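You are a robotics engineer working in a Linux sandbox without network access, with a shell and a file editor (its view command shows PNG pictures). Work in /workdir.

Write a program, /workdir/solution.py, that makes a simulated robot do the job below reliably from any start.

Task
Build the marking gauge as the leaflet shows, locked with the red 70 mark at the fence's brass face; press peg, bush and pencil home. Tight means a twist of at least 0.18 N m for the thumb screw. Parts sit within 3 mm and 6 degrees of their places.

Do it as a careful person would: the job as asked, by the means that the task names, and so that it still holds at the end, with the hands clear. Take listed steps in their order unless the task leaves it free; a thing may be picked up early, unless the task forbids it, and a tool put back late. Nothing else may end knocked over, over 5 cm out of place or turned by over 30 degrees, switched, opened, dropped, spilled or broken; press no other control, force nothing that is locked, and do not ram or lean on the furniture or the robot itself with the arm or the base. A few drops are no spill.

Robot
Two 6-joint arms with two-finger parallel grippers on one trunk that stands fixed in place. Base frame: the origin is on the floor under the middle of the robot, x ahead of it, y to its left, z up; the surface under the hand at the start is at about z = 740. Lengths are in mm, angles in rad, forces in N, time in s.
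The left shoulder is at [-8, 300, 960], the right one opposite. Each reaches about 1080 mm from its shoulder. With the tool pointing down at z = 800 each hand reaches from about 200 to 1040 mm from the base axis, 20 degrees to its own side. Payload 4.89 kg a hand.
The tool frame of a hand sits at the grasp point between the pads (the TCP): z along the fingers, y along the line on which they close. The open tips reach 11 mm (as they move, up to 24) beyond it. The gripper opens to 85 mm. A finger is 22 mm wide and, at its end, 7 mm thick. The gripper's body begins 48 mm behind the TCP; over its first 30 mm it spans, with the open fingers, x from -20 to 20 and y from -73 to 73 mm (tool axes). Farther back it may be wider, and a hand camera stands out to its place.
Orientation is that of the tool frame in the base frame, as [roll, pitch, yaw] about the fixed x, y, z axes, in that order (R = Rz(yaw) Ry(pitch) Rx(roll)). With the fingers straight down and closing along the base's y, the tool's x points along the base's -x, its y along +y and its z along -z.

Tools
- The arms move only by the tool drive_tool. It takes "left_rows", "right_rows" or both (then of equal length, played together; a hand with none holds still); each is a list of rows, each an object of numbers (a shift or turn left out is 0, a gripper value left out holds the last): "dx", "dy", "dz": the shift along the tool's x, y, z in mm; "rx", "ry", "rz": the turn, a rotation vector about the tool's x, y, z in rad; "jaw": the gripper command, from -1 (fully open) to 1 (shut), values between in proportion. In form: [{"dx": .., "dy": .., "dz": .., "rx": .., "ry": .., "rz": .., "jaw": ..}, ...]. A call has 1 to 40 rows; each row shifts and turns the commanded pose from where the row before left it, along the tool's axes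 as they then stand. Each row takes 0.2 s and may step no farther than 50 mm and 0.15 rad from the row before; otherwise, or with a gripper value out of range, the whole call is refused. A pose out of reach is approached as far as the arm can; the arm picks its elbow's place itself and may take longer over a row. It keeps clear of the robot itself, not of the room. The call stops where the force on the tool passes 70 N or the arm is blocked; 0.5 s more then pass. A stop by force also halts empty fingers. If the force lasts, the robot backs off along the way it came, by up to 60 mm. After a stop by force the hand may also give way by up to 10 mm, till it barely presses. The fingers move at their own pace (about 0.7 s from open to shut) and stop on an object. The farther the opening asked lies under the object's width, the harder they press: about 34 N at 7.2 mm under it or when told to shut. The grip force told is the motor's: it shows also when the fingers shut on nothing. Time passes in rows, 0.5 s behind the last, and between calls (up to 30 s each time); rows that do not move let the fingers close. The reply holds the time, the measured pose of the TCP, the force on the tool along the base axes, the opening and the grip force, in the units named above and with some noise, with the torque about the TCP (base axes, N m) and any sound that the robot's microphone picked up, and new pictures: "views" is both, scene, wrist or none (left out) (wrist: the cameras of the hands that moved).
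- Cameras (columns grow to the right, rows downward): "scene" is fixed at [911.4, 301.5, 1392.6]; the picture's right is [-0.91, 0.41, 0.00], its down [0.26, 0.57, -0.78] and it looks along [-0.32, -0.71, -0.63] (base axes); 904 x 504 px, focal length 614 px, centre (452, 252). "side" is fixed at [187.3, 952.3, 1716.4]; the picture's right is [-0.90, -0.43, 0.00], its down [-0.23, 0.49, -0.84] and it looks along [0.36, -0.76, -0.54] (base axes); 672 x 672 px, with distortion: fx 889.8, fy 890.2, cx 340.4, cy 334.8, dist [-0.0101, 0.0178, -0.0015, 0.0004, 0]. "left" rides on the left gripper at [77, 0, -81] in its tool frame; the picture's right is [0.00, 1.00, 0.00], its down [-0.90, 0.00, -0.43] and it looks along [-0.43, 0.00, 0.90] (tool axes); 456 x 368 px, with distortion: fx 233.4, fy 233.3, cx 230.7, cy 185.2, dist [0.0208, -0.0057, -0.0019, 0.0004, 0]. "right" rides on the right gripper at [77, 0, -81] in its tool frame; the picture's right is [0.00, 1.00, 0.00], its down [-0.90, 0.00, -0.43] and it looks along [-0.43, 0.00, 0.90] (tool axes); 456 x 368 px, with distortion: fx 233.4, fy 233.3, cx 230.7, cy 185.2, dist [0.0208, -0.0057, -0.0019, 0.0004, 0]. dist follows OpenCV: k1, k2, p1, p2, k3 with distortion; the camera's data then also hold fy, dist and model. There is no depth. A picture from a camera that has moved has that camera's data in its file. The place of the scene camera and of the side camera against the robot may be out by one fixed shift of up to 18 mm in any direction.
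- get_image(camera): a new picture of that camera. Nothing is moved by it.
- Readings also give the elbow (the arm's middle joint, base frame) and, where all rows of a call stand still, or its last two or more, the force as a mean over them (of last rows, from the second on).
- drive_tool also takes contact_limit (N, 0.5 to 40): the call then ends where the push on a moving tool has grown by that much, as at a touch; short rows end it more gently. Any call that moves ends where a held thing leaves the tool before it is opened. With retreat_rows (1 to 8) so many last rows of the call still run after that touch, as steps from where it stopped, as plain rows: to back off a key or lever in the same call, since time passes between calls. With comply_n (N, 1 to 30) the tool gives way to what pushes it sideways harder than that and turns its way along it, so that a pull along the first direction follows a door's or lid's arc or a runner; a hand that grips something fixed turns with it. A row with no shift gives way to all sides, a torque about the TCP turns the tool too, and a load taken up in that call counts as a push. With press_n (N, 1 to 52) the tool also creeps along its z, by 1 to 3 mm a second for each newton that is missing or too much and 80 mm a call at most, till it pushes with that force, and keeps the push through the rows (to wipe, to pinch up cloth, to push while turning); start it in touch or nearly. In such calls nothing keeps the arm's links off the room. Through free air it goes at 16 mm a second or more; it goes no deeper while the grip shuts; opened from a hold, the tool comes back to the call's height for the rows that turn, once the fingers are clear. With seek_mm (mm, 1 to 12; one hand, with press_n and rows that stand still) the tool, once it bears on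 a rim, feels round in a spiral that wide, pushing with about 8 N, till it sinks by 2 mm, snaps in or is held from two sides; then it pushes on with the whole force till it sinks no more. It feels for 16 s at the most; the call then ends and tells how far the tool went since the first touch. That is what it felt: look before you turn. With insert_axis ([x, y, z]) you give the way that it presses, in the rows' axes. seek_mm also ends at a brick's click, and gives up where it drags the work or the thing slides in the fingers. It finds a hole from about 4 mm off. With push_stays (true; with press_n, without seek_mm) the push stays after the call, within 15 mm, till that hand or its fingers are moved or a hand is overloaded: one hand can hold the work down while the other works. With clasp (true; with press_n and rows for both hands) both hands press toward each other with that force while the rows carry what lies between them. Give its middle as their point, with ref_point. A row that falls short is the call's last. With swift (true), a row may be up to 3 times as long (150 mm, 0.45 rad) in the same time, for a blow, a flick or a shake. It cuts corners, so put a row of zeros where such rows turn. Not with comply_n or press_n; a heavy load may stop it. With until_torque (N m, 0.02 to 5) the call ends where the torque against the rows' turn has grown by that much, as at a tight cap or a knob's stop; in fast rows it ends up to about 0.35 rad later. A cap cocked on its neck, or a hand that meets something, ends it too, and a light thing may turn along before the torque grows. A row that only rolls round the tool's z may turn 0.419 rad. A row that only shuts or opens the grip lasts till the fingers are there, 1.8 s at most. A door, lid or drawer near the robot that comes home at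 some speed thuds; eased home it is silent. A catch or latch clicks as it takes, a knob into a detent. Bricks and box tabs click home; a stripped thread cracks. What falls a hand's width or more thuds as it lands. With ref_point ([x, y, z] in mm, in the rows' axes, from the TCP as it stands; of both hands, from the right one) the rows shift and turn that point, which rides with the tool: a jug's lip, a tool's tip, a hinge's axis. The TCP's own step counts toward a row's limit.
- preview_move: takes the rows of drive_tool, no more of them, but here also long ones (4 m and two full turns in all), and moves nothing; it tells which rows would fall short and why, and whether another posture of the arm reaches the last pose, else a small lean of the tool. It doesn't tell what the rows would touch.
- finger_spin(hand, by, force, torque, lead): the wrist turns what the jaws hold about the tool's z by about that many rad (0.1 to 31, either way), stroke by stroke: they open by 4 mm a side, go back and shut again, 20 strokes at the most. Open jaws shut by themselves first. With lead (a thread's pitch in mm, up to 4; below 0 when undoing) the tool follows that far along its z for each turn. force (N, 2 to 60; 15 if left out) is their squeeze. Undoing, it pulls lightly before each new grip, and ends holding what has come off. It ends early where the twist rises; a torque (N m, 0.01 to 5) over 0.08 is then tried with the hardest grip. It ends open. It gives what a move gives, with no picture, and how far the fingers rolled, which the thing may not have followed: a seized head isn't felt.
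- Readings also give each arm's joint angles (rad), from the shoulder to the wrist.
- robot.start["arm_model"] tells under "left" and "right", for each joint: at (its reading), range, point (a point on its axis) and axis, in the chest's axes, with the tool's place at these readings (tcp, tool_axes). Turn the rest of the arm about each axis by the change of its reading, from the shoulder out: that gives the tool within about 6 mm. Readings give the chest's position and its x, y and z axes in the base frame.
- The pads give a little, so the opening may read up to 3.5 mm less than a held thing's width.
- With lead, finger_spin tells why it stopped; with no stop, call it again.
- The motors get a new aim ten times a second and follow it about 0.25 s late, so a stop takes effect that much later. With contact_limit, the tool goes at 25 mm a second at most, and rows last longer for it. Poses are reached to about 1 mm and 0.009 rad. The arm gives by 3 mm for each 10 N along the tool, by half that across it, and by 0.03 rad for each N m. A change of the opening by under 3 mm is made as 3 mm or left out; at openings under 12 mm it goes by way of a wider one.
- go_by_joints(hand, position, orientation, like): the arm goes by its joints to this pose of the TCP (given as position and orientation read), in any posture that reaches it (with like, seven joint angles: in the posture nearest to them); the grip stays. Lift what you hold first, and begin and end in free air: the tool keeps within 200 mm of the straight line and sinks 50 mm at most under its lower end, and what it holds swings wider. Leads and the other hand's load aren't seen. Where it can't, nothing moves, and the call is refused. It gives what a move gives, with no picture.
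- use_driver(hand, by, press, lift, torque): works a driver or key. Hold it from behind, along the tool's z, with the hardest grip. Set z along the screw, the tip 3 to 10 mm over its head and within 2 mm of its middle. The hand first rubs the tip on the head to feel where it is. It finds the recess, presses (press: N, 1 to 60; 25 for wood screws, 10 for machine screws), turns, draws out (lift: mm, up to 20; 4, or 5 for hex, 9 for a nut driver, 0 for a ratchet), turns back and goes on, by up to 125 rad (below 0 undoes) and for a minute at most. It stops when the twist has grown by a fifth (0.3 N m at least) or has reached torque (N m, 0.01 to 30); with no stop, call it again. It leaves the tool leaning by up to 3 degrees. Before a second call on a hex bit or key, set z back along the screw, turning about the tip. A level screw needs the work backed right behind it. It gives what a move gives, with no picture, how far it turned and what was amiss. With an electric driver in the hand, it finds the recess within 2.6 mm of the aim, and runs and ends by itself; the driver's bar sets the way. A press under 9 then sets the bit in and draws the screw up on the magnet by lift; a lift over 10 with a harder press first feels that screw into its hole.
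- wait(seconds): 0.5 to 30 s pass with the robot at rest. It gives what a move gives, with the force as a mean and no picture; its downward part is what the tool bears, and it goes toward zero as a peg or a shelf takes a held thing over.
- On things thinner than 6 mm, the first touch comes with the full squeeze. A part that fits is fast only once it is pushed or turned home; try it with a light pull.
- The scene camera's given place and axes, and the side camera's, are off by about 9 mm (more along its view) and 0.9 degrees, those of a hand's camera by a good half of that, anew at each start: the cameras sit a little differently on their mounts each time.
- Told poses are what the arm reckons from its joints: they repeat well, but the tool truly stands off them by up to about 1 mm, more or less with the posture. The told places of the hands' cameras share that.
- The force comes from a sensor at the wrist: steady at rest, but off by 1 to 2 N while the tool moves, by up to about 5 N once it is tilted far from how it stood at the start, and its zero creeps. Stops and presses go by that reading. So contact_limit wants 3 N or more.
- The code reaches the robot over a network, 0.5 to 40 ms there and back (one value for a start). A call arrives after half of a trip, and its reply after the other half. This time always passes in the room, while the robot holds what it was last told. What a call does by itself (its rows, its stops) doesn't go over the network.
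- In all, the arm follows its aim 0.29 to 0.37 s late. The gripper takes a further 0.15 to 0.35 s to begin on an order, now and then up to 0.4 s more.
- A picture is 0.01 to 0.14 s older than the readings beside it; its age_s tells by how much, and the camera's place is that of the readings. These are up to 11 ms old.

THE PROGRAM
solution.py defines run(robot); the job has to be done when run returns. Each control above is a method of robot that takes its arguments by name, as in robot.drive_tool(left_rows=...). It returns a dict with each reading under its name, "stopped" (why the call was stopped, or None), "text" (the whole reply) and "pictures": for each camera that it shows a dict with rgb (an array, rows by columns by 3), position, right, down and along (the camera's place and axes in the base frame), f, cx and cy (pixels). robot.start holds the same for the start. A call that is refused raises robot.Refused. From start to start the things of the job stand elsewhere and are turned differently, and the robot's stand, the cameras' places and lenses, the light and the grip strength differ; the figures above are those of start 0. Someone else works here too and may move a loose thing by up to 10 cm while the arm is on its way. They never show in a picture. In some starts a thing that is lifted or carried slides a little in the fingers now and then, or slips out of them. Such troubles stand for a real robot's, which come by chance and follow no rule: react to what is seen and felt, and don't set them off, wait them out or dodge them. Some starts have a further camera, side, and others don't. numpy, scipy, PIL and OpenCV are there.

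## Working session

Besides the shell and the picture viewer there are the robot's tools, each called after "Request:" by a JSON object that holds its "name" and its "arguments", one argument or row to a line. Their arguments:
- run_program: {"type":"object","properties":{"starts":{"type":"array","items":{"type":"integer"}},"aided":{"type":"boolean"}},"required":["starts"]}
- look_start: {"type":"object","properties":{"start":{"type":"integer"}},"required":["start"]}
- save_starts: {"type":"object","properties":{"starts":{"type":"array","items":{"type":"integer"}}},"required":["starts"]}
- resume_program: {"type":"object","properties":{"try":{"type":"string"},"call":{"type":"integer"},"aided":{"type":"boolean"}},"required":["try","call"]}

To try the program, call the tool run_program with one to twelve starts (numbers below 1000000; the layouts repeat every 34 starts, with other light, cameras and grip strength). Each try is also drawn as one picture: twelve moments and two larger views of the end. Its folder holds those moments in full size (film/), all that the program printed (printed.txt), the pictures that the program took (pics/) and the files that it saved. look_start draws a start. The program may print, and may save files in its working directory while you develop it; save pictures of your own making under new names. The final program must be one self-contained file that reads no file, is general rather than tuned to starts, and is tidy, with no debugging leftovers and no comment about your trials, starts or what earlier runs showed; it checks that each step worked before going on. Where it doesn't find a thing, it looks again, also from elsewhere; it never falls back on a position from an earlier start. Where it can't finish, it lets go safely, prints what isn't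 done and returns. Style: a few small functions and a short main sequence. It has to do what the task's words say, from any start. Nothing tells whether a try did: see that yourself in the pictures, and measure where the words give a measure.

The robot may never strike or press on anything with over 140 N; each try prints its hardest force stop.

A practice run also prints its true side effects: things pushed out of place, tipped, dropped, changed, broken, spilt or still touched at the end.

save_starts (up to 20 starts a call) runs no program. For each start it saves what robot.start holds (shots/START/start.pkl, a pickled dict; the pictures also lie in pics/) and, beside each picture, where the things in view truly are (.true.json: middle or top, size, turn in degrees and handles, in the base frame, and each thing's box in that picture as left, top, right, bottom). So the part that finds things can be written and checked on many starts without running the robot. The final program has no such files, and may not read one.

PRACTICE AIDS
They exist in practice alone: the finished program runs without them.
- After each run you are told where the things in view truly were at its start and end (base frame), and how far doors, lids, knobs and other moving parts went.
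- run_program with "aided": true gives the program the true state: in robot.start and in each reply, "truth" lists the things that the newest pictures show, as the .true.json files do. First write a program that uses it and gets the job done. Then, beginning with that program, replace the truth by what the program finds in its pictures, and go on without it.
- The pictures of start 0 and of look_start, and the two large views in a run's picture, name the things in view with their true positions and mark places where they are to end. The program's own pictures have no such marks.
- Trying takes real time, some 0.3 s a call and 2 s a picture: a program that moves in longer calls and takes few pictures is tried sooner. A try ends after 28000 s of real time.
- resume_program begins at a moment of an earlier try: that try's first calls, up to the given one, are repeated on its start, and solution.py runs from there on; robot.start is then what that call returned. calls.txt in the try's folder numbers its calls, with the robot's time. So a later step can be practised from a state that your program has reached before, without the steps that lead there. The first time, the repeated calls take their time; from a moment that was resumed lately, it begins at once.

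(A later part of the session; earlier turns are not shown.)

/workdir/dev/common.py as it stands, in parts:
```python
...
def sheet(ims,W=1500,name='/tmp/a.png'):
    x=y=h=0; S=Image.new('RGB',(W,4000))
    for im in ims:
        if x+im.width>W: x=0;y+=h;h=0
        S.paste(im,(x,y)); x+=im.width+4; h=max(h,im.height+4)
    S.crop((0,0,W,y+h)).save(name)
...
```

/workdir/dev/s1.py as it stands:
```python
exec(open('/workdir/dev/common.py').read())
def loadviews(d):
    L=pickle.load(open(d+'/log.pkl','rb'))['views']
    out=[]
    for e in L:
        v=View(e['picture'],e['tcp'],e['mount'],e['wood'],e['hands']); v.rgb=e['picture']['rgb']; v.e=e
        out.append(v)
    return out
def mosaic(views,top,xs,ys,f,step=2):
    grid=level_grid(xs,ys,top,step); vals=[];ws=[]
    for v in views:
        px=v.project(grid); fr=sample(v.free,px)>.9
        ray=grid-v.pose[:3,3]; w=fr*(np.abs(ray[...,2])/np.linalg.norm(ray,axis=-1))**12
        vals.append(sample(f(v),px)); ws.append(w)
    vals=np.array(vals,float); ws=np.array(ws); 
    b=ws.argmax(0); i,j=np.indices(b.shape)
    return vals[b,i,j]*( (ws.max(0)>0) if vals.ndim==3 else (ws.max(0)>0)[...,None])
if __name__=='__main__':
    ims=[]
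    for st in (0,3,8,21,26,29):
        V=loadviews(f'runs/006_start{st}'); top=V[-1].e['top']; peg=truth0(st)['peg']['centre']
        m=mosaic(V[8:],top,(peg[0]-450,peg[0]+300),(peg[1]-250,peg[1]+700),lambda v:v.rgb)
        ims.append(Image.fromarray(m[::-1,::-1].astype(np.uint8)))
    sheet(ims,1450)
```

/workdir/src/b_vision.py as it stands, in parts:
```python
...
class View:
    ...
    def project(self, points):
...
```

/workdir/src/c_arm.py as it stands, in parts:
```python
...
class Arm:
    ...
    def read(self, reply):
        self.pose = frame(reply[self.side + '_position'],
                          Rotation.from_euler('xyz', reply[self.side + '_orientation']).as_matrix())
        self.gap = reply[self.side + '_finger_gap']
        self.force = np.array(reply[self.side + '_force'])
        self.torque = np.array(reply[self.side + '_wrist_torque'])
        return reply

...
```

Request:
{"name": "run_program", "arguments": {
  "starts": [33,5,3,29,8,20],
  "aided": true
}}

```text
start 33: the program ran to its end; ended at 800 s after 520 calls; force stops 0; side effects: none; picture: runs/030_start33/film.png
truly, at the start (base frame, mm): gauge fence middle [594.0, -239.0, 768.0], turned 123.0 degrees; gauge beam middle [693.0, -222.0, 749.0], turned -106.0 degrees; thumb screw middle [617.0, -478.0, 753.0], turned -123.0 degrees; stop peg middle [735.0, -553.0, 775.0], turned -90.0 degrees; pencil bush middle [779.0, -571.0, 750.0], turned -101.0 degrees; pencil stub middle [734.0, -510.0, 786.0], turned -90.0 degrees; orange nail tin middle [600.0, -48.0, 769.0], turned -113.0 degrees; handle knob middle [530.0, -10.0, 751.0], turned -90.0 degrees; yellow nail tin middle [600.0, 30.0, 769.0], turned -130.0 degrees; black nail tin middle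 [678.0, -48.0, 769.0], turned -79.0 degrees; white nail tin middle [678.0, 30.0, 769.0], turned -96.0 degrees; blue nail tin middle [756.0, -48.0, 769.0], turned -45.0 degrees; red nail tin middle [756.0, 30.0, 769.0], turned -62.0 degrees; tote floor middle [610.0, 220.0, 747.0], turned -90.0 degrees
truly, at the end (base frame, mm): gauge fence middle [399.0, -225.0, 768.0], turned -91.0 degrees; gauge beam middle [399.0, -227.0, 767.0], turned -90.0 degrees; thumb screw middle [399.0, -225.0, 797.0], turned 133.0 degrees; stop peg middle [399.0, -142.0, 776.0], turned 61.0 degrees; pencil bush middle [400.0, -308.0, 786.0], turned 159.0 degrees; pencil stub middle [734.0, -510.0, 786.0], turned -90.0 degrees; handle knob middle [530.0, -10.0, 751.0], turned -90.0 degrees; orange nail tin middle [600.0, -48.0, 769.0], turned -113.0 degrees; yellow nail tin middle [600.0, 30.0, 769.0], turned -130.0 degrees; black nail tin middle [678.0, -48.0, 769.0], turned -79.0 degrees; white nail tin middle [678.0, 30.0, 769.0], turned -96.0 degrees; blue nail tin middle [756.0, -48.0, 769.0], turned -45.0 degrees; red nail tin middle [756.0, 30.0, 769.0], turned -62.0 degrees; tote floor middle [610.0, 220.0, 747.0], turned -90.0 degrees; long divider middle [735.0, 190.0, 764.0], turned -90.0 degrees
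Mishap: the beam is not where it was.
Mishap: the right arm did not get through: it fell short.
Mishap: the bush is not pressed home.
Mishap: the bush is not pressed home.
Mishap: the bush is not pressed home.
Mishap: the bush is not pressed home.
Mishap: the bush is not pressed home.
Not done: bush; pencil

start 5: the program ran to its end; ended at 582 s after 387 calls; force stops 0; side effects: none; picture: runs/030_start5/film.png
truly, at the start (base frame, mm): gauge fence middle [653.0, -179.0, 768.0], turned -65.0 degrees; gauge beam middle [763.0, -161.0, 749.0], turned 72.0 degrees; thumb screw middle [628.0, -414.0, 753.0], turned -15.0 degrees; stop peg middle [735.0, -453.0, 775.0], turned -90.0 degrees; pencil bush middle [757.0, -96.0, 754.0], turned 157.0 degrees; pencil stub middle [734.0, -410.0, 786.0], turned -90.0 degrees; orange nail tin middle [600.0, 52.0, 769.0], turned -113.0 degrees; yellow nail tin middle [600.0, 130.0, 769.0], turned -130.0 degrees; handle knob middle [530.0, 90.0, 751.0], turned -90.0 degrees; black nail tin middle [678.0, 52.0, 769.0], turned -79.0 degrees; white nail tin middle [678.0, 130.0, 769.0], turned -96.0 degrees; blue nail tin middle [756.0, 52.0, 769.0], turned -45.0 degrees; red nail tin middle [756.0, 130.0, 769.0], turned -62.0 degrees; tote floor middle [610.0, 320.0, 747.0], turned -90.0 degrees; long divider middle [735.0, 290.0, 764.0], turned -90.0 degrees; tote side middle [775.0, 290.0, 764.0], turned -90.0 degrees
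truly, at the end (base frame, mm): gauge fence middle [403.0, -232.0, 768.0], turned -89.0 degrees; gauge beam middle [403.0, -233.0, 767.0], turned -89.0 degrees; thumb screw middle [403.0, -232.0, 797.0], turned -29.0 degrees; stop peg middle [402.0, -148.0, 776.0], turned 31.0 degrees; pencil bush middle [405.0, -318.0, 773.0], turned -107.0 degrees; pencil stub middle [405.0, -318.0, 788.0], turned -163.0 degrees; handle knob middle [530.0, 90.0, 751.0], turned -90.0 degrees; orange nail tin middle [600.0, 52.0, 769.0], turned -113.0 degrees; yellow nail tin middle [600.0, 130.0, 769.0], turned -130.0 degrees; black nail tin middle [678.0, 52.0, 769.0], turned -79.0 degrees; white nail tin middle [678.0, 130.0, 769.0], turned -96.0 degrees; blue nail tin middle [756.0, 52.0, 769.0], turned -45.0 degrees; red nail tin middle [756.0, 130.0, 769.0], turned -62.0 degrees
Mishap: the fence is not where it was.

start 3: the program ran to its end; ended at 315 s after 203 calls; force stops 0; side effects: none; picture: runs/030_start3/film.png
truly, at the start (base frame, mm): gauge fence middle [561.0, -317.0, 768.0], turned -146.0 degrees; gauge beam middle [707.0, -184.0, 749.0], turned -103.0 degrees; thumb screw middle [717.0, -586.0, 753.0], turned -76.0 degrees; stop peg middle [735.0, -503.0, 775.0], turned -90.0 degrees; pencil bush middle [716.0, -110.0, 768.0], turned 178.0 degrees; pencil stub middle [734.0, -460.0, 786.0], turned -90.0 degrees; orange nail tin middle [600.0, 2.0, 769.0], turned -113.0 degrees; handle knob middle [530.0, 40.0, 751.0], turned -90.0 degrees; yellow nail tin middle [600.0, 80.0, 769.0], turned -130.0 degrees; black nail tin middle [678.0, 2.0, 769.0], turned -79.0 degrees; white nail tin middle [678.0, 80.0, 769.0], turned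 -96.0 degrees; blue nail tin middle [756.0, 2.0, 769.0], turned -45.0 degrees; red nail tin middle [756.0, 80.0, 769.0], turned -62.0 degrees
truly, at the end (base frame, mm): gauge fence middle [404.0, -230.0, 768.0], turned 90.0 degrees; gauge beam middle [404.0, -230.0, 767.0], turned 90.0 degrees; thumb screw middle [515.0, -317.0, 760.0], turned 46.0 degrees; stop peg middle [735.0, -503.0, 775.0], turned -90.0 degrees; pencil bush middle [583.0, -217.0, 750.0], turned -59.0 degrees; pencil stub middle [734.0, -460.0, 786.0], turned -90.0 degrees; handle knob middle [530.0, 40.0, 751.0], turned -90.0 degrees; orange nail tin middle [600.0, 2.0, 769.0], turned -113.0 degrees; yellow nail tin middle [600.0, 80.0, 769.0], turned -130.0 degrees; black nail tin middle [678.0, 2.0, 769.0], turned -79.0 degrees; white nail tin middle [678.0, 80.0, 769.0], turned -96.0 degrees; blue nail tin middle [756.0, 2.0, 769.0], turned -45.0 degrees; red nail tin middle [756.0, 80.0, 769.0], turned -62.0 degrees; tote floor middle [610.0, 270.0, 747.0], turned -90.0 degrees
Mishap: the right arm did not get through: stopped in row 28 (right hand): the held thing left the tool; the commanded pose is now the measured one.
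Mishap: the right arm did not get through: stopped in row 24 (right hand): the held thing left the tool; the commanded pose is now the measured one.
Mishap: the right arm did not get through: stopped in row 20 (right hand): the held thing left the tool; the commanded pose is now the measured one.
Mishap: no grip on the screw is free.
Mishap: no grip on the screw is free.
Mishap: no grip on the screw is free.
Mishap: no grip on the screw is free.
Mishap: no grip on the screw is free.
Not done: thumb screw tight at the mark; peg; turning the gauge; bush; pencil

start 29: the program ran to its end; ended at 560 s after 357 calls; force stops 0; side effects: none; picture: runs/030_start29/film.png
truly, at the start (base frame, mm): gauge fence middle [557.0, -174.0, 768.0], turned -73.0 degrees; gauge beam middle [555.0, -439.0, 749.0], turned -16.0 degrees; thumb screw middle [746.0, -642.0, 753.0], turned -146.0 degrees; stop peg middle [735.0, -553.0, 775.0], turned -90.0 degrees; pencil bush middle [818.0, -562.0, 750.0], turned -94.0 degrees; pencil stub middle [734.0, -510.0, 786.0], turned -90.0 degrees; orange nail tin middle [600.0, -48.0, 769.0], turned -113.0 degrees; yellow nail tin middle [600.0, 30.0, 769.0], turned -130.0 degrees; handle knob middle [530.0, -10.0, 751.0], turned -90.0 degrees; black nail tin middle [678.0, -48.0, 769.0], turned -79.0 degrees; white nail tin middle [678.0, 30.0, 769.0], turned -96.0 degrees; blue nail tin middle [756.0, -48.0, 769.0], turned -45.0 degrees; red nail tin middle [756.0, 30.0, 769.0], turned -62.0 degrees; tote floor middle [610.0, 220.0, 747.0], turned -90.0 degrees; long divider middle [735.0, 190.0, 764.0], turned -90.0 degrees; tote side middle [775.0, 190.0, 764.0], turned -90.0 degrees
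truly, at the end (base frame, mm): gauge fence middle [400.0, -225.0, 768.0], turned -89.0 degrees; gauge beam middle [400.0, -227.0, 767.0], turned -89.0 degrees; thumb screw middle [400.0, -225.0, 797.0], turned 151.0 degrees; stop peg middle [399.0, -142.0, 776.0], turned 60.0 degrees; pencil bush middle [402.0, -312.0, 773.0], turned -93.0 degrees; pencil stub middle [402.0, -312.0, 788.0], turned -114.0 degrees; handle knob middle [530.0, -10.0, 751.0], turned -90.0 degrees; orange nail tin middle [600.0, -48.0, 769.0], turned -113.0 degrees; yellow nail tin middle [600.0, 30.0, 769.0], turned -130.0 degrees; black nail tin middle [678.0, -48.0, 769.0], turned -79.0 degrees; white nail tin middle [678.0, 30.0, 769.0], turned -96.0 degrees; blue nail tin middle [756.0, -48.0, 769.0], turned -45.0 degrees; red nail tin middle [756.0, 30.0, 769.0], turned -62.0 degrees; tote floor middle [610.0, 220.0, 747.0], turned -90.0 degrees; long divider middle [735.0, 190.0, 764.0], turned -90.0 degrees

start 8: the program ran to its end; ended at 311 s after 189 calls; force stops 0; side effects: none; picture: runs/030_start8/film.png
truly, at the start (base frame, mm): gauge fence middle [747.0, -534.0, 768.0], turned 169.0 degrees; gauge beam middle [874.0, -501.0, 749.0], turned 87.0 degrees; thumb screw middle [772.0, -250.0, 753.0], turned -50.0 degrees; stop peg middle [835.0, -503.0, 775.0], turned -90.0 degrees; pencil bush middle [771.0, -431.0, 750.0], turned -175.0 degrees; pencil stub middle [834.0, -460.0, 786.0], turned -90.0 degrees; orange nail tin middle [700.0, 2.0, 769.0], turned -113.0 degrees; handle knob middle [630.0, 40.0, 751.0], turned -90.0 degrees; yellow nail tin middle [700.0, 80.0, 769.0], turned -130.0 degrees; black nail tin middle [778.0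, 2.0, 769.0], turned -79.0 degrees; white nail tin middle [778.0, 80.0, 769.0], turned -96.0 degrees; blue nail tin middle [856.0, 2.0, 769.0], turned -45.0 degrees; red nail tin middle [856.0, 80.0, 769.0], turned -62.0 degrees
truly, at the end (base frame, mm): gauge fence middle [499.0, -241.0, 768.0], turned 90.0 degrees; gauge beam middle [500.0, -230.0, 767.0], turned 90.0 degrees; thumb screw middle [747.0, -184.0, 750.0], turned 147.0 degrees; stop peg middle [835.0, -503.0, 775.0], turned -90.0 degrees; pencil bush middle [771.0, -433.0, 750.0], turned -124.0 degrees; pencil stub middle [834.0, -460.0, 786.0], turned -90.0 degrees; handle knob middle [630.0, 40.0, 751.0], turned -90.0 degrees; orange nail tin middle [700.0, 2.0, 769.0], turned -113.0 degrees; yellow nail tin middle [700.0, 80.0, 769.0], turned -130.0 degrees; black nail tin middle [778.0, 2.0, 769.0], turned -79.0 degrees; white nail tin middle [778.0, 80.0, 769.0], turned -96.0 degrees; blue nail tin middle [856.0, 2.0, 769.0], turned -45.0 degrees; red nail tin middle [856.0, 80.0, 769.0], turned -62.0 degrees; tote floor middle [710.0, 270.0, 747.0], turned -90.0 degrees
Mishap: the right arm did not get through: stopped in row 13 (right hand): the held thing left the tool; the commanded pose is now the measured one.
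Mishap: the right arm did not get through: it fell short.
Mishap: the screw does not go into its hole.
Mishap: no place for the screw is free.
Mishap: no place for the screw is free.
Mishap: no place for the screw is free.
Not done: thumb screw tight at the mark; peg; turning the gauge; bush; pencil
Mishap: no place for the screw is free.

start 20: the program ran to its end; ended at 309 s after 181 calls; force stops 0; side effects: none; picture: runs/030_start20/film.png
truly, at the start (base frame, mm): gauge fence middle [568.0, -324.0, 768.0], turned -41.0 degrees; gauge beam middle [578.0, -443.0, 749.0], turned -13.0 degrees; thumb screw middle [777.0, -573.0, 753.0], turned 91.0 degrees; stop peg middle [735.0, -503.0, 775.0], turned -90.0 degrees; pencil bush middle [680.0, -191.0, 750.0], turned 178.0 degrees; pencil stub middle [734.0, -460.0, 786.0], turned -90.0 degrees; handle knob middle [530.0, 40.0, 751.0], turned -90.0 degrees; orange nail tin middle [600.0, 2.0, 769.0], turned -113.0 degrees; yellow nail tin middle [600.0, 80.0, 769.0], turned -130.0 degrees; black nail tin middle [678.0, 2.0, 769.0], turned -79.0 degrees
truly, at the end (base frame, mm): gauge fence middle [403.0, -242.0, 768.0], turned 90.0 degrees; gauge beam middle [403.0, -231.0, 767.0], turned 90.0 degrees; thumb screw middle [409.0, -86.0, 750.0], turned -141.0 degrees; stop peg middle [735.0, -503.0, 775.0], turned -90.0 degrees; pencil bush middle [680.0, -191.0, 750.0], turned 178.0 degrees; pencil stub middle [734.0, -460.0, 786.0], turned -90.0 degrees; handle knob middle [530.0, 40.0, 751.0], turned -90.0 degrees; orange nail tin middle [600.0, 2.0, 769.0], turned -113.0 degrees; yellow nail tin middle [600.0, 80.0, 769.0], turned -130.0 degrees; black nail tin middle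 [678.0, 2.0, 769.0], turned -79.0 degrees; white nail tin middle [678.0, 80.0, 769.0], turned -96.0 degrees; blue nail tin middle [756.0, 2.0, 769.0], turned -45.0 degrees; red nail tin middle [756.0, 80.0, 769.0], turned -62.0 degrees; tote floor middle [610.0, 270.0, 747.0], turned -90.0 degrees
Mishap: the right arm did not get through: it fell short.
Mishap: the screw does not go into its hole.
Mishap: no place for the screw is free.
Mishap: no place for the screw is free.
Mishap: no place for the screw is free.
Mishap: no place for the screw is free.
Not done: thumb screw tight at the mark; peg; turning the gauge; bush; pencil
Mishap: no place for the screw is free.
```

```bash
cd /workdir && cat > dev/n.sh <<'EOF'
#!/bin/bash
# n.sh run from to : compact notes
awk -v a=${2:-0} -v b=${3:-99999} '{n=substr($1,2)+0; if ($0 !~ /^\[/ || (n>=a && n<=b)) print}' runs/$1/notes.txt | grep -v "until_torque': 0.1}.*gap [0-9.]* $" | grep -v "contact_limit': 8}.*gap [0-9.]* $" | grep -v "STATE\|  mark \|\] twist" | sed -e "s/ {'foot_top_z.*//; s/; the commanded pose is now the measured one//; s/drive_tool //; s/\.0\b//g; s/  */ /g; s/ M \[[^]]*\]//; s/'contact_limit'/cl/; s/ t[0-9]*\]/]/; s/\(\.[0-9][0-9]\)[0-9]*/\1/g" | cut -c1-${W:-200}
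EOF
chmod +x dev/n.sh; dev/n.sh 030_start3 120; echo; dev/n.sh 030_start8 118
```

```text
[120] right {} [464.3, -108.7, 792.2] F [1.4, 1, -0.4] gap 0 stopped in row 24 (right hand): the held thing left the tool
[120] TROUBLE the right arm did not get through: stopped in row 24 (right hand): the held thing left the tool
[127] found beam [ 494.7 -113.1 749.3] yaw 24.4 tilt 0 [0.97, 0.05]
[127] take beam hold [-0. -0. 17.9] width 22 along [ -0. 0. -10.]
[130] spot right beam [ 494.8 -113.2 749.3] yaw 24.3 tilt 0 0.95 moved [ 0. -0. -0.]
[130] TRUE beam [495, -113, 749] 24 0
[135] gripped right 22.1 of 22 [ 0.8 1.4 -0.1]
[139] right {cl: 4} [404.3, -90.3, 767.2] F [1, 0.6, -0.2] gap 22.1 stopped in row 8 (right hand): TOUCH
[141] take fence hold [0. 0. 9.5] width 65 along [ 0. 0. -10.]
[144] spot right fence [ 404.9 -229.8 767.8] yaw 90 tilt 0 0.83 moved [ 0.6 0.2 -0. ]
[144] TRUE fence [405, -230, 768] 90 0
[148] gripped right 66 of 65 [0.5 0.8 0. ]
[148] take beam hold [94.5 0. 14.5] width 22 along [-0. -7.9 -6.1]
[151] spot left beam [404.6 -90.6 749.3] yaw 90 tilt 0 0.95 moved [ 0.2 -0.6 0. ]
[151] TRUE beam [405, -90, 749] 90 0
[159] gripped left 22.1 of 22 [-2.6 1.3 3.2]
[165] slot [ 405.2 -229.8 767.7] seen [ 405. -231.7 767.7] end [ 404.5 -208.5 767.6] seen [ 405.1 -208.3 767.6]
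[165] TRUE fence [405, -230, 768] 90 0
[165] TRUE beam [405, -108, 768] 90 0
[171] left {cl: 10} [405.4, -30.9, 782.2] F [-1.5, 0.4, -0.2] gap 22.1 
[172] left {cl: 20} [404.2, -136.3, 781.8] F [0.7, 1.5, 0.2] gap 22.1 
[174] inserted [0.2 0.3 0.4] [-0.7 1.1 -0.3]
[174] TRUE fence [405, -230, 768] 90 0
[174] TRUE beam [404, -230, 768] 90 0
[176] STEP thumb screw tight at the mark
[176] take screw hold [-13.6 -0. 15.8] width 26 along [ 1.2 -4.8 -8.7]
[179] spot right screw [ 716.9 -586.9 752.8] yaw -76 tilt 90 0.92 moved [ 0.1 0.1 -0. ]
[179] TRUE screw [717, -586, 753] -76 90
[189] gripped right 25.8 of 26 [ 1.4 1. -0.4]
[191] right {} [455.7, -288.7, 846.1] F [3.5, 0.1, 1.2] gap 0 stopped in row 20 (right hand): the held thing left the tool
[191] TROUBLE the right arm did not get through: stopped in row 20 (right hand): the held thing left the tool
[197] found screw [ 514.9 -317. 759.8] yaw 169.5 tilt 180 [0.93, -0]
[197] TROUBLE no grip on the screw is free
[197] TROUBLE no grip on the screw is free
[197] TROUBLE no grip on the screw is free
[197] TROUBLE no grip on the screw is free
[197] TROUBLE no grip on the screw is free
[203] real 269.18

[122] left {cl: 10} [499.8, -28.7, 782] F [-0.4, 0.4, -2] gap 22.1 
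[123] left {cl: 20} [499.7, -134.5, 782.1] F [2.7, 0.7, -1.4] gap 22.1 
[125] inserted [ 3.3 0.5 -1.5] [-2.8 -1.3 0.1]
[125] TRUE fence [501, -230, 768] 90 0
[125] TRUE beam [501, -229, 768] 91 1
[127] STEP thumb screw tight at the mark
[127] take screw hold [-13.6 0. 15.8] width 26 along [ 3.2 -3.8 -8.7]
[130] spot right screw [ 773.3 -252. 753.1] yaw -49.8 tilt 90 0.87 moved [ 0.8 -0.3 -0. ]
[130] TRUE screw [772, -250, 753] -50 90
[139] gripped right 26 of 26 [-0.4 -1.8 -0.5]
[141] right {} [664.9, -232.1, 859.9] F [-1, -2.8, -0.7] gap 0 stopped in row 13 (right hand): the held thing left the tool
[141] TROUBLE the right arm did not get through: stopped in row 13 (right hand): the held thing left the tool
[147] found screw [ 694.9 -216.6 753.1] yaw -100.7 tilt 90 [0.93, 0.01]
[147] take screw hold [-12.5 -0. 20.5] width 26 along [-1.3 -6.9 -7.1]
[150] spot right screw [ 695.3 -217.3 753.1] yaw -100.9 tilt 90 0.89 moved [ 0.5 -0.7 -0. ]
[150] TRUE screw [695, -216, 753] 169 90
[153] gripped right 25.5 of 26 [ 1.8 -0.4 -2.4]
[158] over hole [ 500.9 -231.9 824.1] yaw 34.6 tilt 0.2 beam [ 501.1 -231.5 768.1] yaw 90.4 tilt 0.1
[158] TRUE screw [501, -232, 825] 132 1
[158] TRUE beam [500, -230, 768] 90 0
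[158] TRUE fence [500, -231, 768] 90 0
[159] right {cl: 5} [488.9, -228.9, 843.5] F [-1.7, -3, 0.8] gap 25.5 stopped in row 7 (right hand): TOUCH
[159] on the rim -1.03
[160] right {'press_n': 8, 'insert_axis': [0.71, -0, 0.7], 'seek_mm': 5} [486, -235.1, 828.7] F [3.7, -4.1, 6.6] gap 25.5 the right tool went since the first touch: [-2.3, -6.9, -0.8]
[160] in -15.77 25.5
[162] TROUBLE the right arm did not get through: it fell short
[162] take screw hold [ 0.1 0.1 18.7] width 26 along [ 0. -0. -10.]
[165] spot right screw [ 500.9 -239. 800.3] yaw 10 tilt 0.6 0.86 moved [ 2.7 -0.7 -0. ]
[165] TRUE screw [500, -238, 802] 131 0
[172] gripped right 25.5 of 26 [-0.1 0.3 0.9]
[177] over hole [ 501. -231.8 823.8] yaw 139.1 tilt 0.1 beam [ 501.1 -231.5 768.1] yaw 90.4 tilt 0.1
[177] TRUE screw [500, -232, 825] 130 2
[177] TRUE beam [500, -230, 772] 90 3
[177] TRUE fence [499, -241, 772] 90 3
[178] right {cl: 5} [501.7, -231.7, 841.3] F [0.4, -0.9, 0.9] gap 26 stopped in row 7 (right hand): TOUCH
[178] on the rim -1.27
[179] right {'press_n': 8, 'insert_axis': [-0.01, -0, 1], 'seek_mm': 5} [495.9, -231.9, 837.7] F [2.3, -2.2, 7.3] gap 25.3 the right tool went since the first touch: [-5.6, -0.6, -3.3]
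[179] in -4.87 25.3
[179] TROUBLE the screw does not go into its hole
[180] TROUBLE no place for the screw is free
[181] TROUBLE no place for the screw is free
[182] TROUBLE no place for the screw is free
[183] TROUBLE no place for the screw is free
[184] right {} [495, -232.1, 994] F [0.2, -0.7, -0.2] gap 39.1 heard: thud, thud
[189] real 279.24
```

```bash
cd /workdir && dev/n.sh 030_start20 115; for r in 33 5 29; do grep -h "mark\|locked\|slid" runs/030_start$r/notes.txt | sed 's/\[.*\] *//; s/mark //' | tr '\n' '|' | cut -c1-600; echo; done
```

```text
[115] inserted [ 2.6 -2.7 -0.9] [-0.4 0.1 4.2]
[115] TRUE fence [404, -230, 768] 90 0
[115] TRUE beam [404, -230, 768] 90 0
[117] STEP thumb screw tight at the mark
[117] take screw hold [-13.6 0. -1.8] width 26 along [ 0.1 -5. -8.7]
[120] spot right screw [ 777.2 -572.8 753.2] yaw 91.2 tilt 90 0.91 moved [-0.8 0.5 0. ]
[120] TRUE screw [777, -573, 753] 91 90
[126] gripped right 25.9 of 26 [ 0.9 -0.3 -0.7]
[130] right {cl: 4} [575.8, -299.5, 766.9] F [0, -1.9, 0.1] gap 25.9 stopped in row 8 (right hand): TOUCH
[132] take screw hold [-12.5 0. 20.5] width 26 along [ 5. 5. -7.1]
[135] spot right screw [ 583. -297. 753.2] yaw 45.5 tilt 90 0.91 moved [ 2. -2.7 -0. ]
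[135] TRUE screw [582, -297, 753] -45 90
[143] gripped right 25.5 of 26 [ 2.8 -0.1 2.3]
[148] over hole [ 404.5 -230.3 824.1] yaw -57.1 tilt 0.1 beam [ 404.9 -230.6 768.2] yaw 89.9 tilt 0.1
[148] TRUE screw [404, -231, 824] 136 0
[148] TRUE beam [404, -230, 768] 90 0
[148] TRUE fence [403, -230, 768] 90 0
[149] right {cl: 5} [393.1, -223.8, 843.8] F [2.3, 0.3, -1.3] gap 25.5 stopped in row 7 (right hand): TOUCH
[149] on the rim -1.06
[150] right {'press_n': 8, 'insert_axis': [0.71, 0, 0.7], 'seek_mm': 5} [388.4, -231.7, 829.7] F [10.5, -5.3, 9.6] gap 25.5 the right tool went since the first touch: [-4.4, -8, -0.5]
[150] in -14.92 25.5
[152] TROUBLE the right arm did not get through: it fell short
[152] take screw hold [ 0.2 0. 18.7] width 26 along [ 0. 0. -10.]
[155] spot right screw [ 404.4 -239.7 801.2] yaw -29.7 tilt 1.2 0.85 moved [ 4.6 -0.9 -0. ]
[155] TRUE screw [403, -240, 802] 137 0
[162] gripped right 25.2 of 26 [-0.3 0. 0.9]
[168] over hole [ 404.7 -230.2 824.1] yaw -10.5 tilt 0.1 beam [ 404.9 -230.6 768.2] yaw 89.9 tilt 0.1
[168] TRUE screw [404, -230, 825] 167 2
[168] TRUE beam [404, -230, 772] 90 3
[168] TRUE fence [403, -242, 773] 90 3
[169] right {cl: 5} [405.2, -230.3, 841.9] F [-0.1, -0.6, 1.5] gap 25.5 stopped in row 7 (right hand): TOUCH
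[169] on the rim -0.52
[170] right {'press_n': 8, 'insert_axis': [-0.02, 0, 1], 'seek_mm': 5} [400.2, -227.3, 841.3] F [-1.4, -4, 9.6] gap 25.2 the right tool went since the first touch: [-5.1, 2.4, -0.3]
[170] in -1.12 25.2
[170] TROUBLE the screw does not go into its hole
[171] TROUBLE no place for the screw is free
[172] TROUBLE no place for the screw is free
[173] TROUBLE no place for the screw is free
[174] TROUBLE no place for the screw is free
[175] TROUBLE no place for the screw is free
[176] right {} [399.8, -226.8, 1038.1] F [-0.3, -0.3, 0.5] gap 39.2 heard: thud
[181] real 288.36
14.2 15.5 0.19|STEP thumb screw tight at the mark|16.0 15.6 0.16|slid 0.37236460713631736|16.3 15.9 0.08|15.9 15.5 0.18|14.2 15.5 0.17|16.3 15.7 0.09|14.1 15.5 0.16|16.3 15.7 0.1|15.0 15.5 0.18|14.2 15.6 0.15|14.6 15.5 0.16|locked 41.0 off -0.9236294546464521|

14.7 15.2 0.19|STEP thumb screw tight at the mark|13.3 15.0 0.21|slid -1.7475228013426012|12.5 15.1 0.21|14.6 15.1 0.16|14.3 15.1 0.17|14.4 15.2 0.15|14.4 15.2 0.16|14.1 15.2 0.16|16.2 15.3 0.11|14.6 15.2 0.16|14.3 15.2 0.17|14.4 15.3 0.15|locked 31.0 off -0.9008994514881792|

14.5 15.1 0.2|STEP thumb screw tight at the mark|18.2 34.6 0.03|slid 2.68485303949193|17.9 34.5 0.02|14.6 15.1 0.17|14.7 15.1 0.17|15.3 15.1 0.14|14.8 15.2 0.17|14.6 15.1 0.18|14.6 15.2 0.17|14.3 15.2 0.16|14.6 15.3 0.15|14.4 15.3 0.16|locked 30.0 off -0.9329157889905346|
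```

```bash
cd /workdir && dev/n.sh 030_start3 51 119 | grep -v TRUE; echo; dev/n.sh 030_start33 300 400;  for r in 33 5 29; do grep -A2 "locked" runs/030_start$r/notes.txt | cut -c1-70; done
```

```text
[51] found fence [ 560.8 -317.5 767.8] yaw -145.8 tilt 0 [0.96]
[51] found beam [ 706.5 -184.3 749.3] yaw -103.4 tilt 0 [0.84]
[51] found screw [ 716.8 -587. 752.8] yaw -75.8 tilt 90 [0.94, 0]
[51] found bush [ 715.3 -109. 768.4] yaw 173.9 tilt 81 [0.56, 0.69]
[51] STEP beam through the fence
[51] take bush hold [-15.7 0. 8. ] width 21 along [ -0. -0. -10.]
[54] spot right bush [ 715.6 -110.1 768.4] yaw 172.2 tilt 81 0.77 moved [ 0.2 -1.2 -0. ]
[58] gripped right 20.7 of 21 [ 1.3 1.2 -0.1]
[62] right {cl: 4} [579, -195.9, 768.2] F [1.8, 0.5, -1.2] gap 20.7 stopped in row 8 (right hand): TOUCH
[64] take fence hold [ 0. 0. 14.5] width 65 along [ -0. 0. -10.]
[67] spot right fence [ 560.9 -317.6 767.8] yaw -145.7 tilt 0 0.94 moved [ 0.1 -0.1 -0. ]
[78] gripped right 66 of 65 [1.2 1.4 0.4]
[80] right {} [444.3, -249, 819.6] F [1.2, 1, -0.7] gap 0 stopped in row 28 (right hand): the held thing left the tool
[80] TROUBLE the right arm did not get through: stopped in row 28 (right hand): the held thing left the tool
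[87] found fence [ 464.9 -265.7 767.8] yaw 18.5 tilt 0 [0.96, 0.04]
[87] take fence hold [ 0. 0. 14.5] width 65 along [ -0. 0. -10.]
[90] spot right fence [ 465.1 -265.7 767.8] yaw 18.2 tilt 0 0.95 moved [ 0.2 -0. -0. ]
[101] gripped right 66 of 65 [ 1.2 0.6 -0.1]
[105] right {cl: 4} [405.2, -229.4, 782.4] F [1.3, 0.8, 0.6] gap 66 stopped in row 8 (right hand): TOUCH
[107] take beam hold [-0. -0. 17.9] width 22 along [ -0. 0. -10.]
[110] spot right beam [ 706.4 -184.6 749.3] yaw -103.4 tilt 0 0.95 moved [-0.1 -0.3 -0. ]
[118] gripped right 22.1 of 22 [1.5 0.7 0.5]

[300] gripped right 26.1 of 26 [ -2.9 -12.3 3.7]
[305] spot left beam [ 401. -227. 767.7] yaw -90.2 tilt 0.4 0.74 moved [-3.6 2.6 0. ]
[305] TRUE beam [401, -228, 768] -90 1
[308] gripped left 21.9 of 22 [-0.6 -0.1 -1.8]
[310] STEP bush
[314] spot right beam [ 401.7 -228.7 767.7] yaw -90.4 tilt 0.4 0.79 moved [ 0.6 -1.8 -0. ]
[314] TRUE beam [401, -229, 767] -90 0
[314] take bush hold [-18.5 2.5 2.2] width 29 along [ 1. -1.7 -9.8]
[317] spot right bush [ 779.9 -570.9 749. ] yaw -103.1 tilt 81 0.65 moved [ 0.1 1. -0. ]
[317] TRUE bush [779, -571, 750] -101 80
[324] gripped right 30.3 of 29 [ 0.1 -0.1 2.1]
[328] right {cl: 4} [578.1, -300.5, 770.7] F [0, -0.1, -0.1] gap 30 stopped in row 7 (right hand): TOUCH
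[330] take bush hold [-11.9 3.2 24. ] width 21 along [-0. -6.1 -7.9]
[333] spot right bush [ 574.9 -304.8 749. ] yaw -88.8 tilt 81 0.78 moved [-0.6 -1.3 -0. ]
[333] TRUE bush [575, -305, 749] -28 81
[341] gripped right 20.4 of 21 [ 0.2 -0.7 -2.1]
[350] over hole [ 400.5 -313.5 800.1] yaw 1.6 tilt 0.4 beam [ 401.7 -228.7 767.7] yaw -90.4 tilt 0.4
[350] TRUE bush [400, -315, 801] 135 1
[350] TRUE beam [401, -229, 767] -90 0
[350] TRUE fence [401, -228, 768] -90 0
[351] right {cl: 5} [394, -302.2, 815.7] F [0.4, -0.7, -1.7] gap 20.4 stopped in row 9 (right hand): TOUCH
[351] on the rim -3.08
[352] right {'press_n': 8, 'insert_axis': [0.69, -0.01, 0.72], 'seek_mm': 5} [395.7, -301.2, 799.5] F [-5, -5.5, 6.1] gap 20.4 the right tool went since the first touch: [1.2, 1.3, -0.5]
[352] in -19.24 20.4
[354] TROUBLE the right arm did not get through: it fell short
[358] spot right beam [ 401.8 -227.8 767.7] yaw -90.4 tilt 0.4 0.88 moved [ 0.2 0.9 -0. ]
[358] TRUE beam [401, -229, 767] -90 0
[358] take bush hold [ 0.1 0. 26.9] width 21 along [ 0. 0. -10.]
[361] spot right bush [ 402.7 -313.7 772.4] yaw -15.1 tilt 0.5 0.88 moved [ 0.5 -1.5 0. ]
[361] TRUE bush [401, -313, 773] 135 0
[368] gripped right 20.4 of 21 [-0.2 0.3 -0.2]
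[377] over hole [ 400.5 -312.7 799.9] yaw -36.5 tilt 0.1 beam [ 401.8 -227.8 767.7] yaw -90.4 tilt 0.4
[377] TRUE bush [399, -312, 801] 149 0
[377] TRUE beam [401, -229, 767] -90 0
[377] TRUE fence [401, -228, 768] -90 0
[378] right {cl: 5} [401.1, -313, 820.4] F [-0.2, -0.4, 0.5] gap 20.4 stopped in row 9 (right hand): TOUCH
[378] on the rim -2.54
[379] right {'press_n': 8, 'insert_axis': [-0, 0, 1], 'seek_mm': 5} [402.7, -314.1, 813.3] F [0.3, 0.2, 1.2] gap 20.4 the right tool went since the first touch: [2, -1, -6.5] | stopped in row 3 (right
[379] in -9.64 20.4
[388] right {cl: 4} [400.2, -313.1, 825.3] F [-0.4, 0.3, 0.7] gap 0 stopped in row 8 (right hand): TOUCH
[388] touch 13.11
[389] right {'press_n': 30, 'insert_axis': [0, -0, 1]} [402.1, -313.2, 818.3] F [-3.4, -0.4, 29.3] gap 0 
[390] right {'press_n': 36, 'insert_axis': [-0, 0, 1]} [401.9, -313.3, 816.1] F [-2, -0.1, 34.9] gap 0 
[391] right {'press_n': 42, 'insert_axis': [0, 0, 1]} [402.2, -313, 810.8] F [-3.4, 0.2, 41.6] gap 0 
[391] TRUE bush [402, -315, 771] 149 17
[391] TRUE beam [400, -231, 769] -91 12
[250 t376] locked 41.0 off -0.9236294546464521
[250 t376]    TRUE fence [404.0, -231.0, 768.0] 86.0 0 {'foot_top_z': 
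[250 t376]    TRUE beam [404.0, -230.0, 767.0] 88.0 1 {'foot_top_z': [
[246 t352] locked 31.0 off -0.9008994514881792
[246 t352]    TRUE fence [405.0, -231.0, 768.0] 88.0 0 {'foot_top_z': 
[246 t352]    TRUE beam [405.0, -230.0, 767.0] 89.0 1 {'foot_top_z': [
[220 t354] locked 30.0 off -0.9329157889905346
[220 t354]    TRUE fence [403.0, -228.0, 768.0] 88.0 0 {'foot_top_z': 
[220 t354]    TRUE beam [403.0, -227.0, 767.0] 90.0 0 {'foot_top_z': [
```

```bash
cd /workdir && cat > dev/h1.py <<'EOF'
__name__='x'
exec(open('/workdir/dev/s1.py').read())
import re
NAMES=dict(fence='gauge fence',beam='gauge beam',screw='thumb screw',bush='pencil bush',peg='stop peg',pencil='pencil stub')
def cases(runs):
    for run in runs:
        V=loadviews(run); L=open(run+'/notes.txt').read().split('\n')
        for i,l in enumerate(L):
            if 'over hole' in l:
                n=int(l[1:].split()[0]); name=L[i+1].split()[3]
                nums=[float(x) for x in re.findall(r'-?\d+\.?\d*',l.split('over hole')[1])]
                vs=[v for v in V if n-1<=v.e['n']<=n]
                yield run,n,name,nums,vs
if sys.argv[0].endswith('h1.py'):
    ims=[]
    for run,n,name,nums,vs in cases(['runs/'+r for r in sys.argv[1:]]):
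        for v in vs:
            c=v.project(np.array(nums[:3])-(0,0,8)); r=60 if v.e['side']=='left' else 90
            im=Image.fromarray(v.rgb).crop((int(c[0]-r),int(c[1]-r),int(c[0]+r),int(c[1]+r))).resize((225,225),Image.BICUBIC); ImageDraw.Draw(im).text((4,4),f'{run[-7:]} {n} {name}',fill=(255,0,0)); ims.append(im)
    sheet(ims,1840)
EOF
python3 dev/h1.py 029_start31 030_start5 030_start29 030_start33
```

```text
(no output)
```

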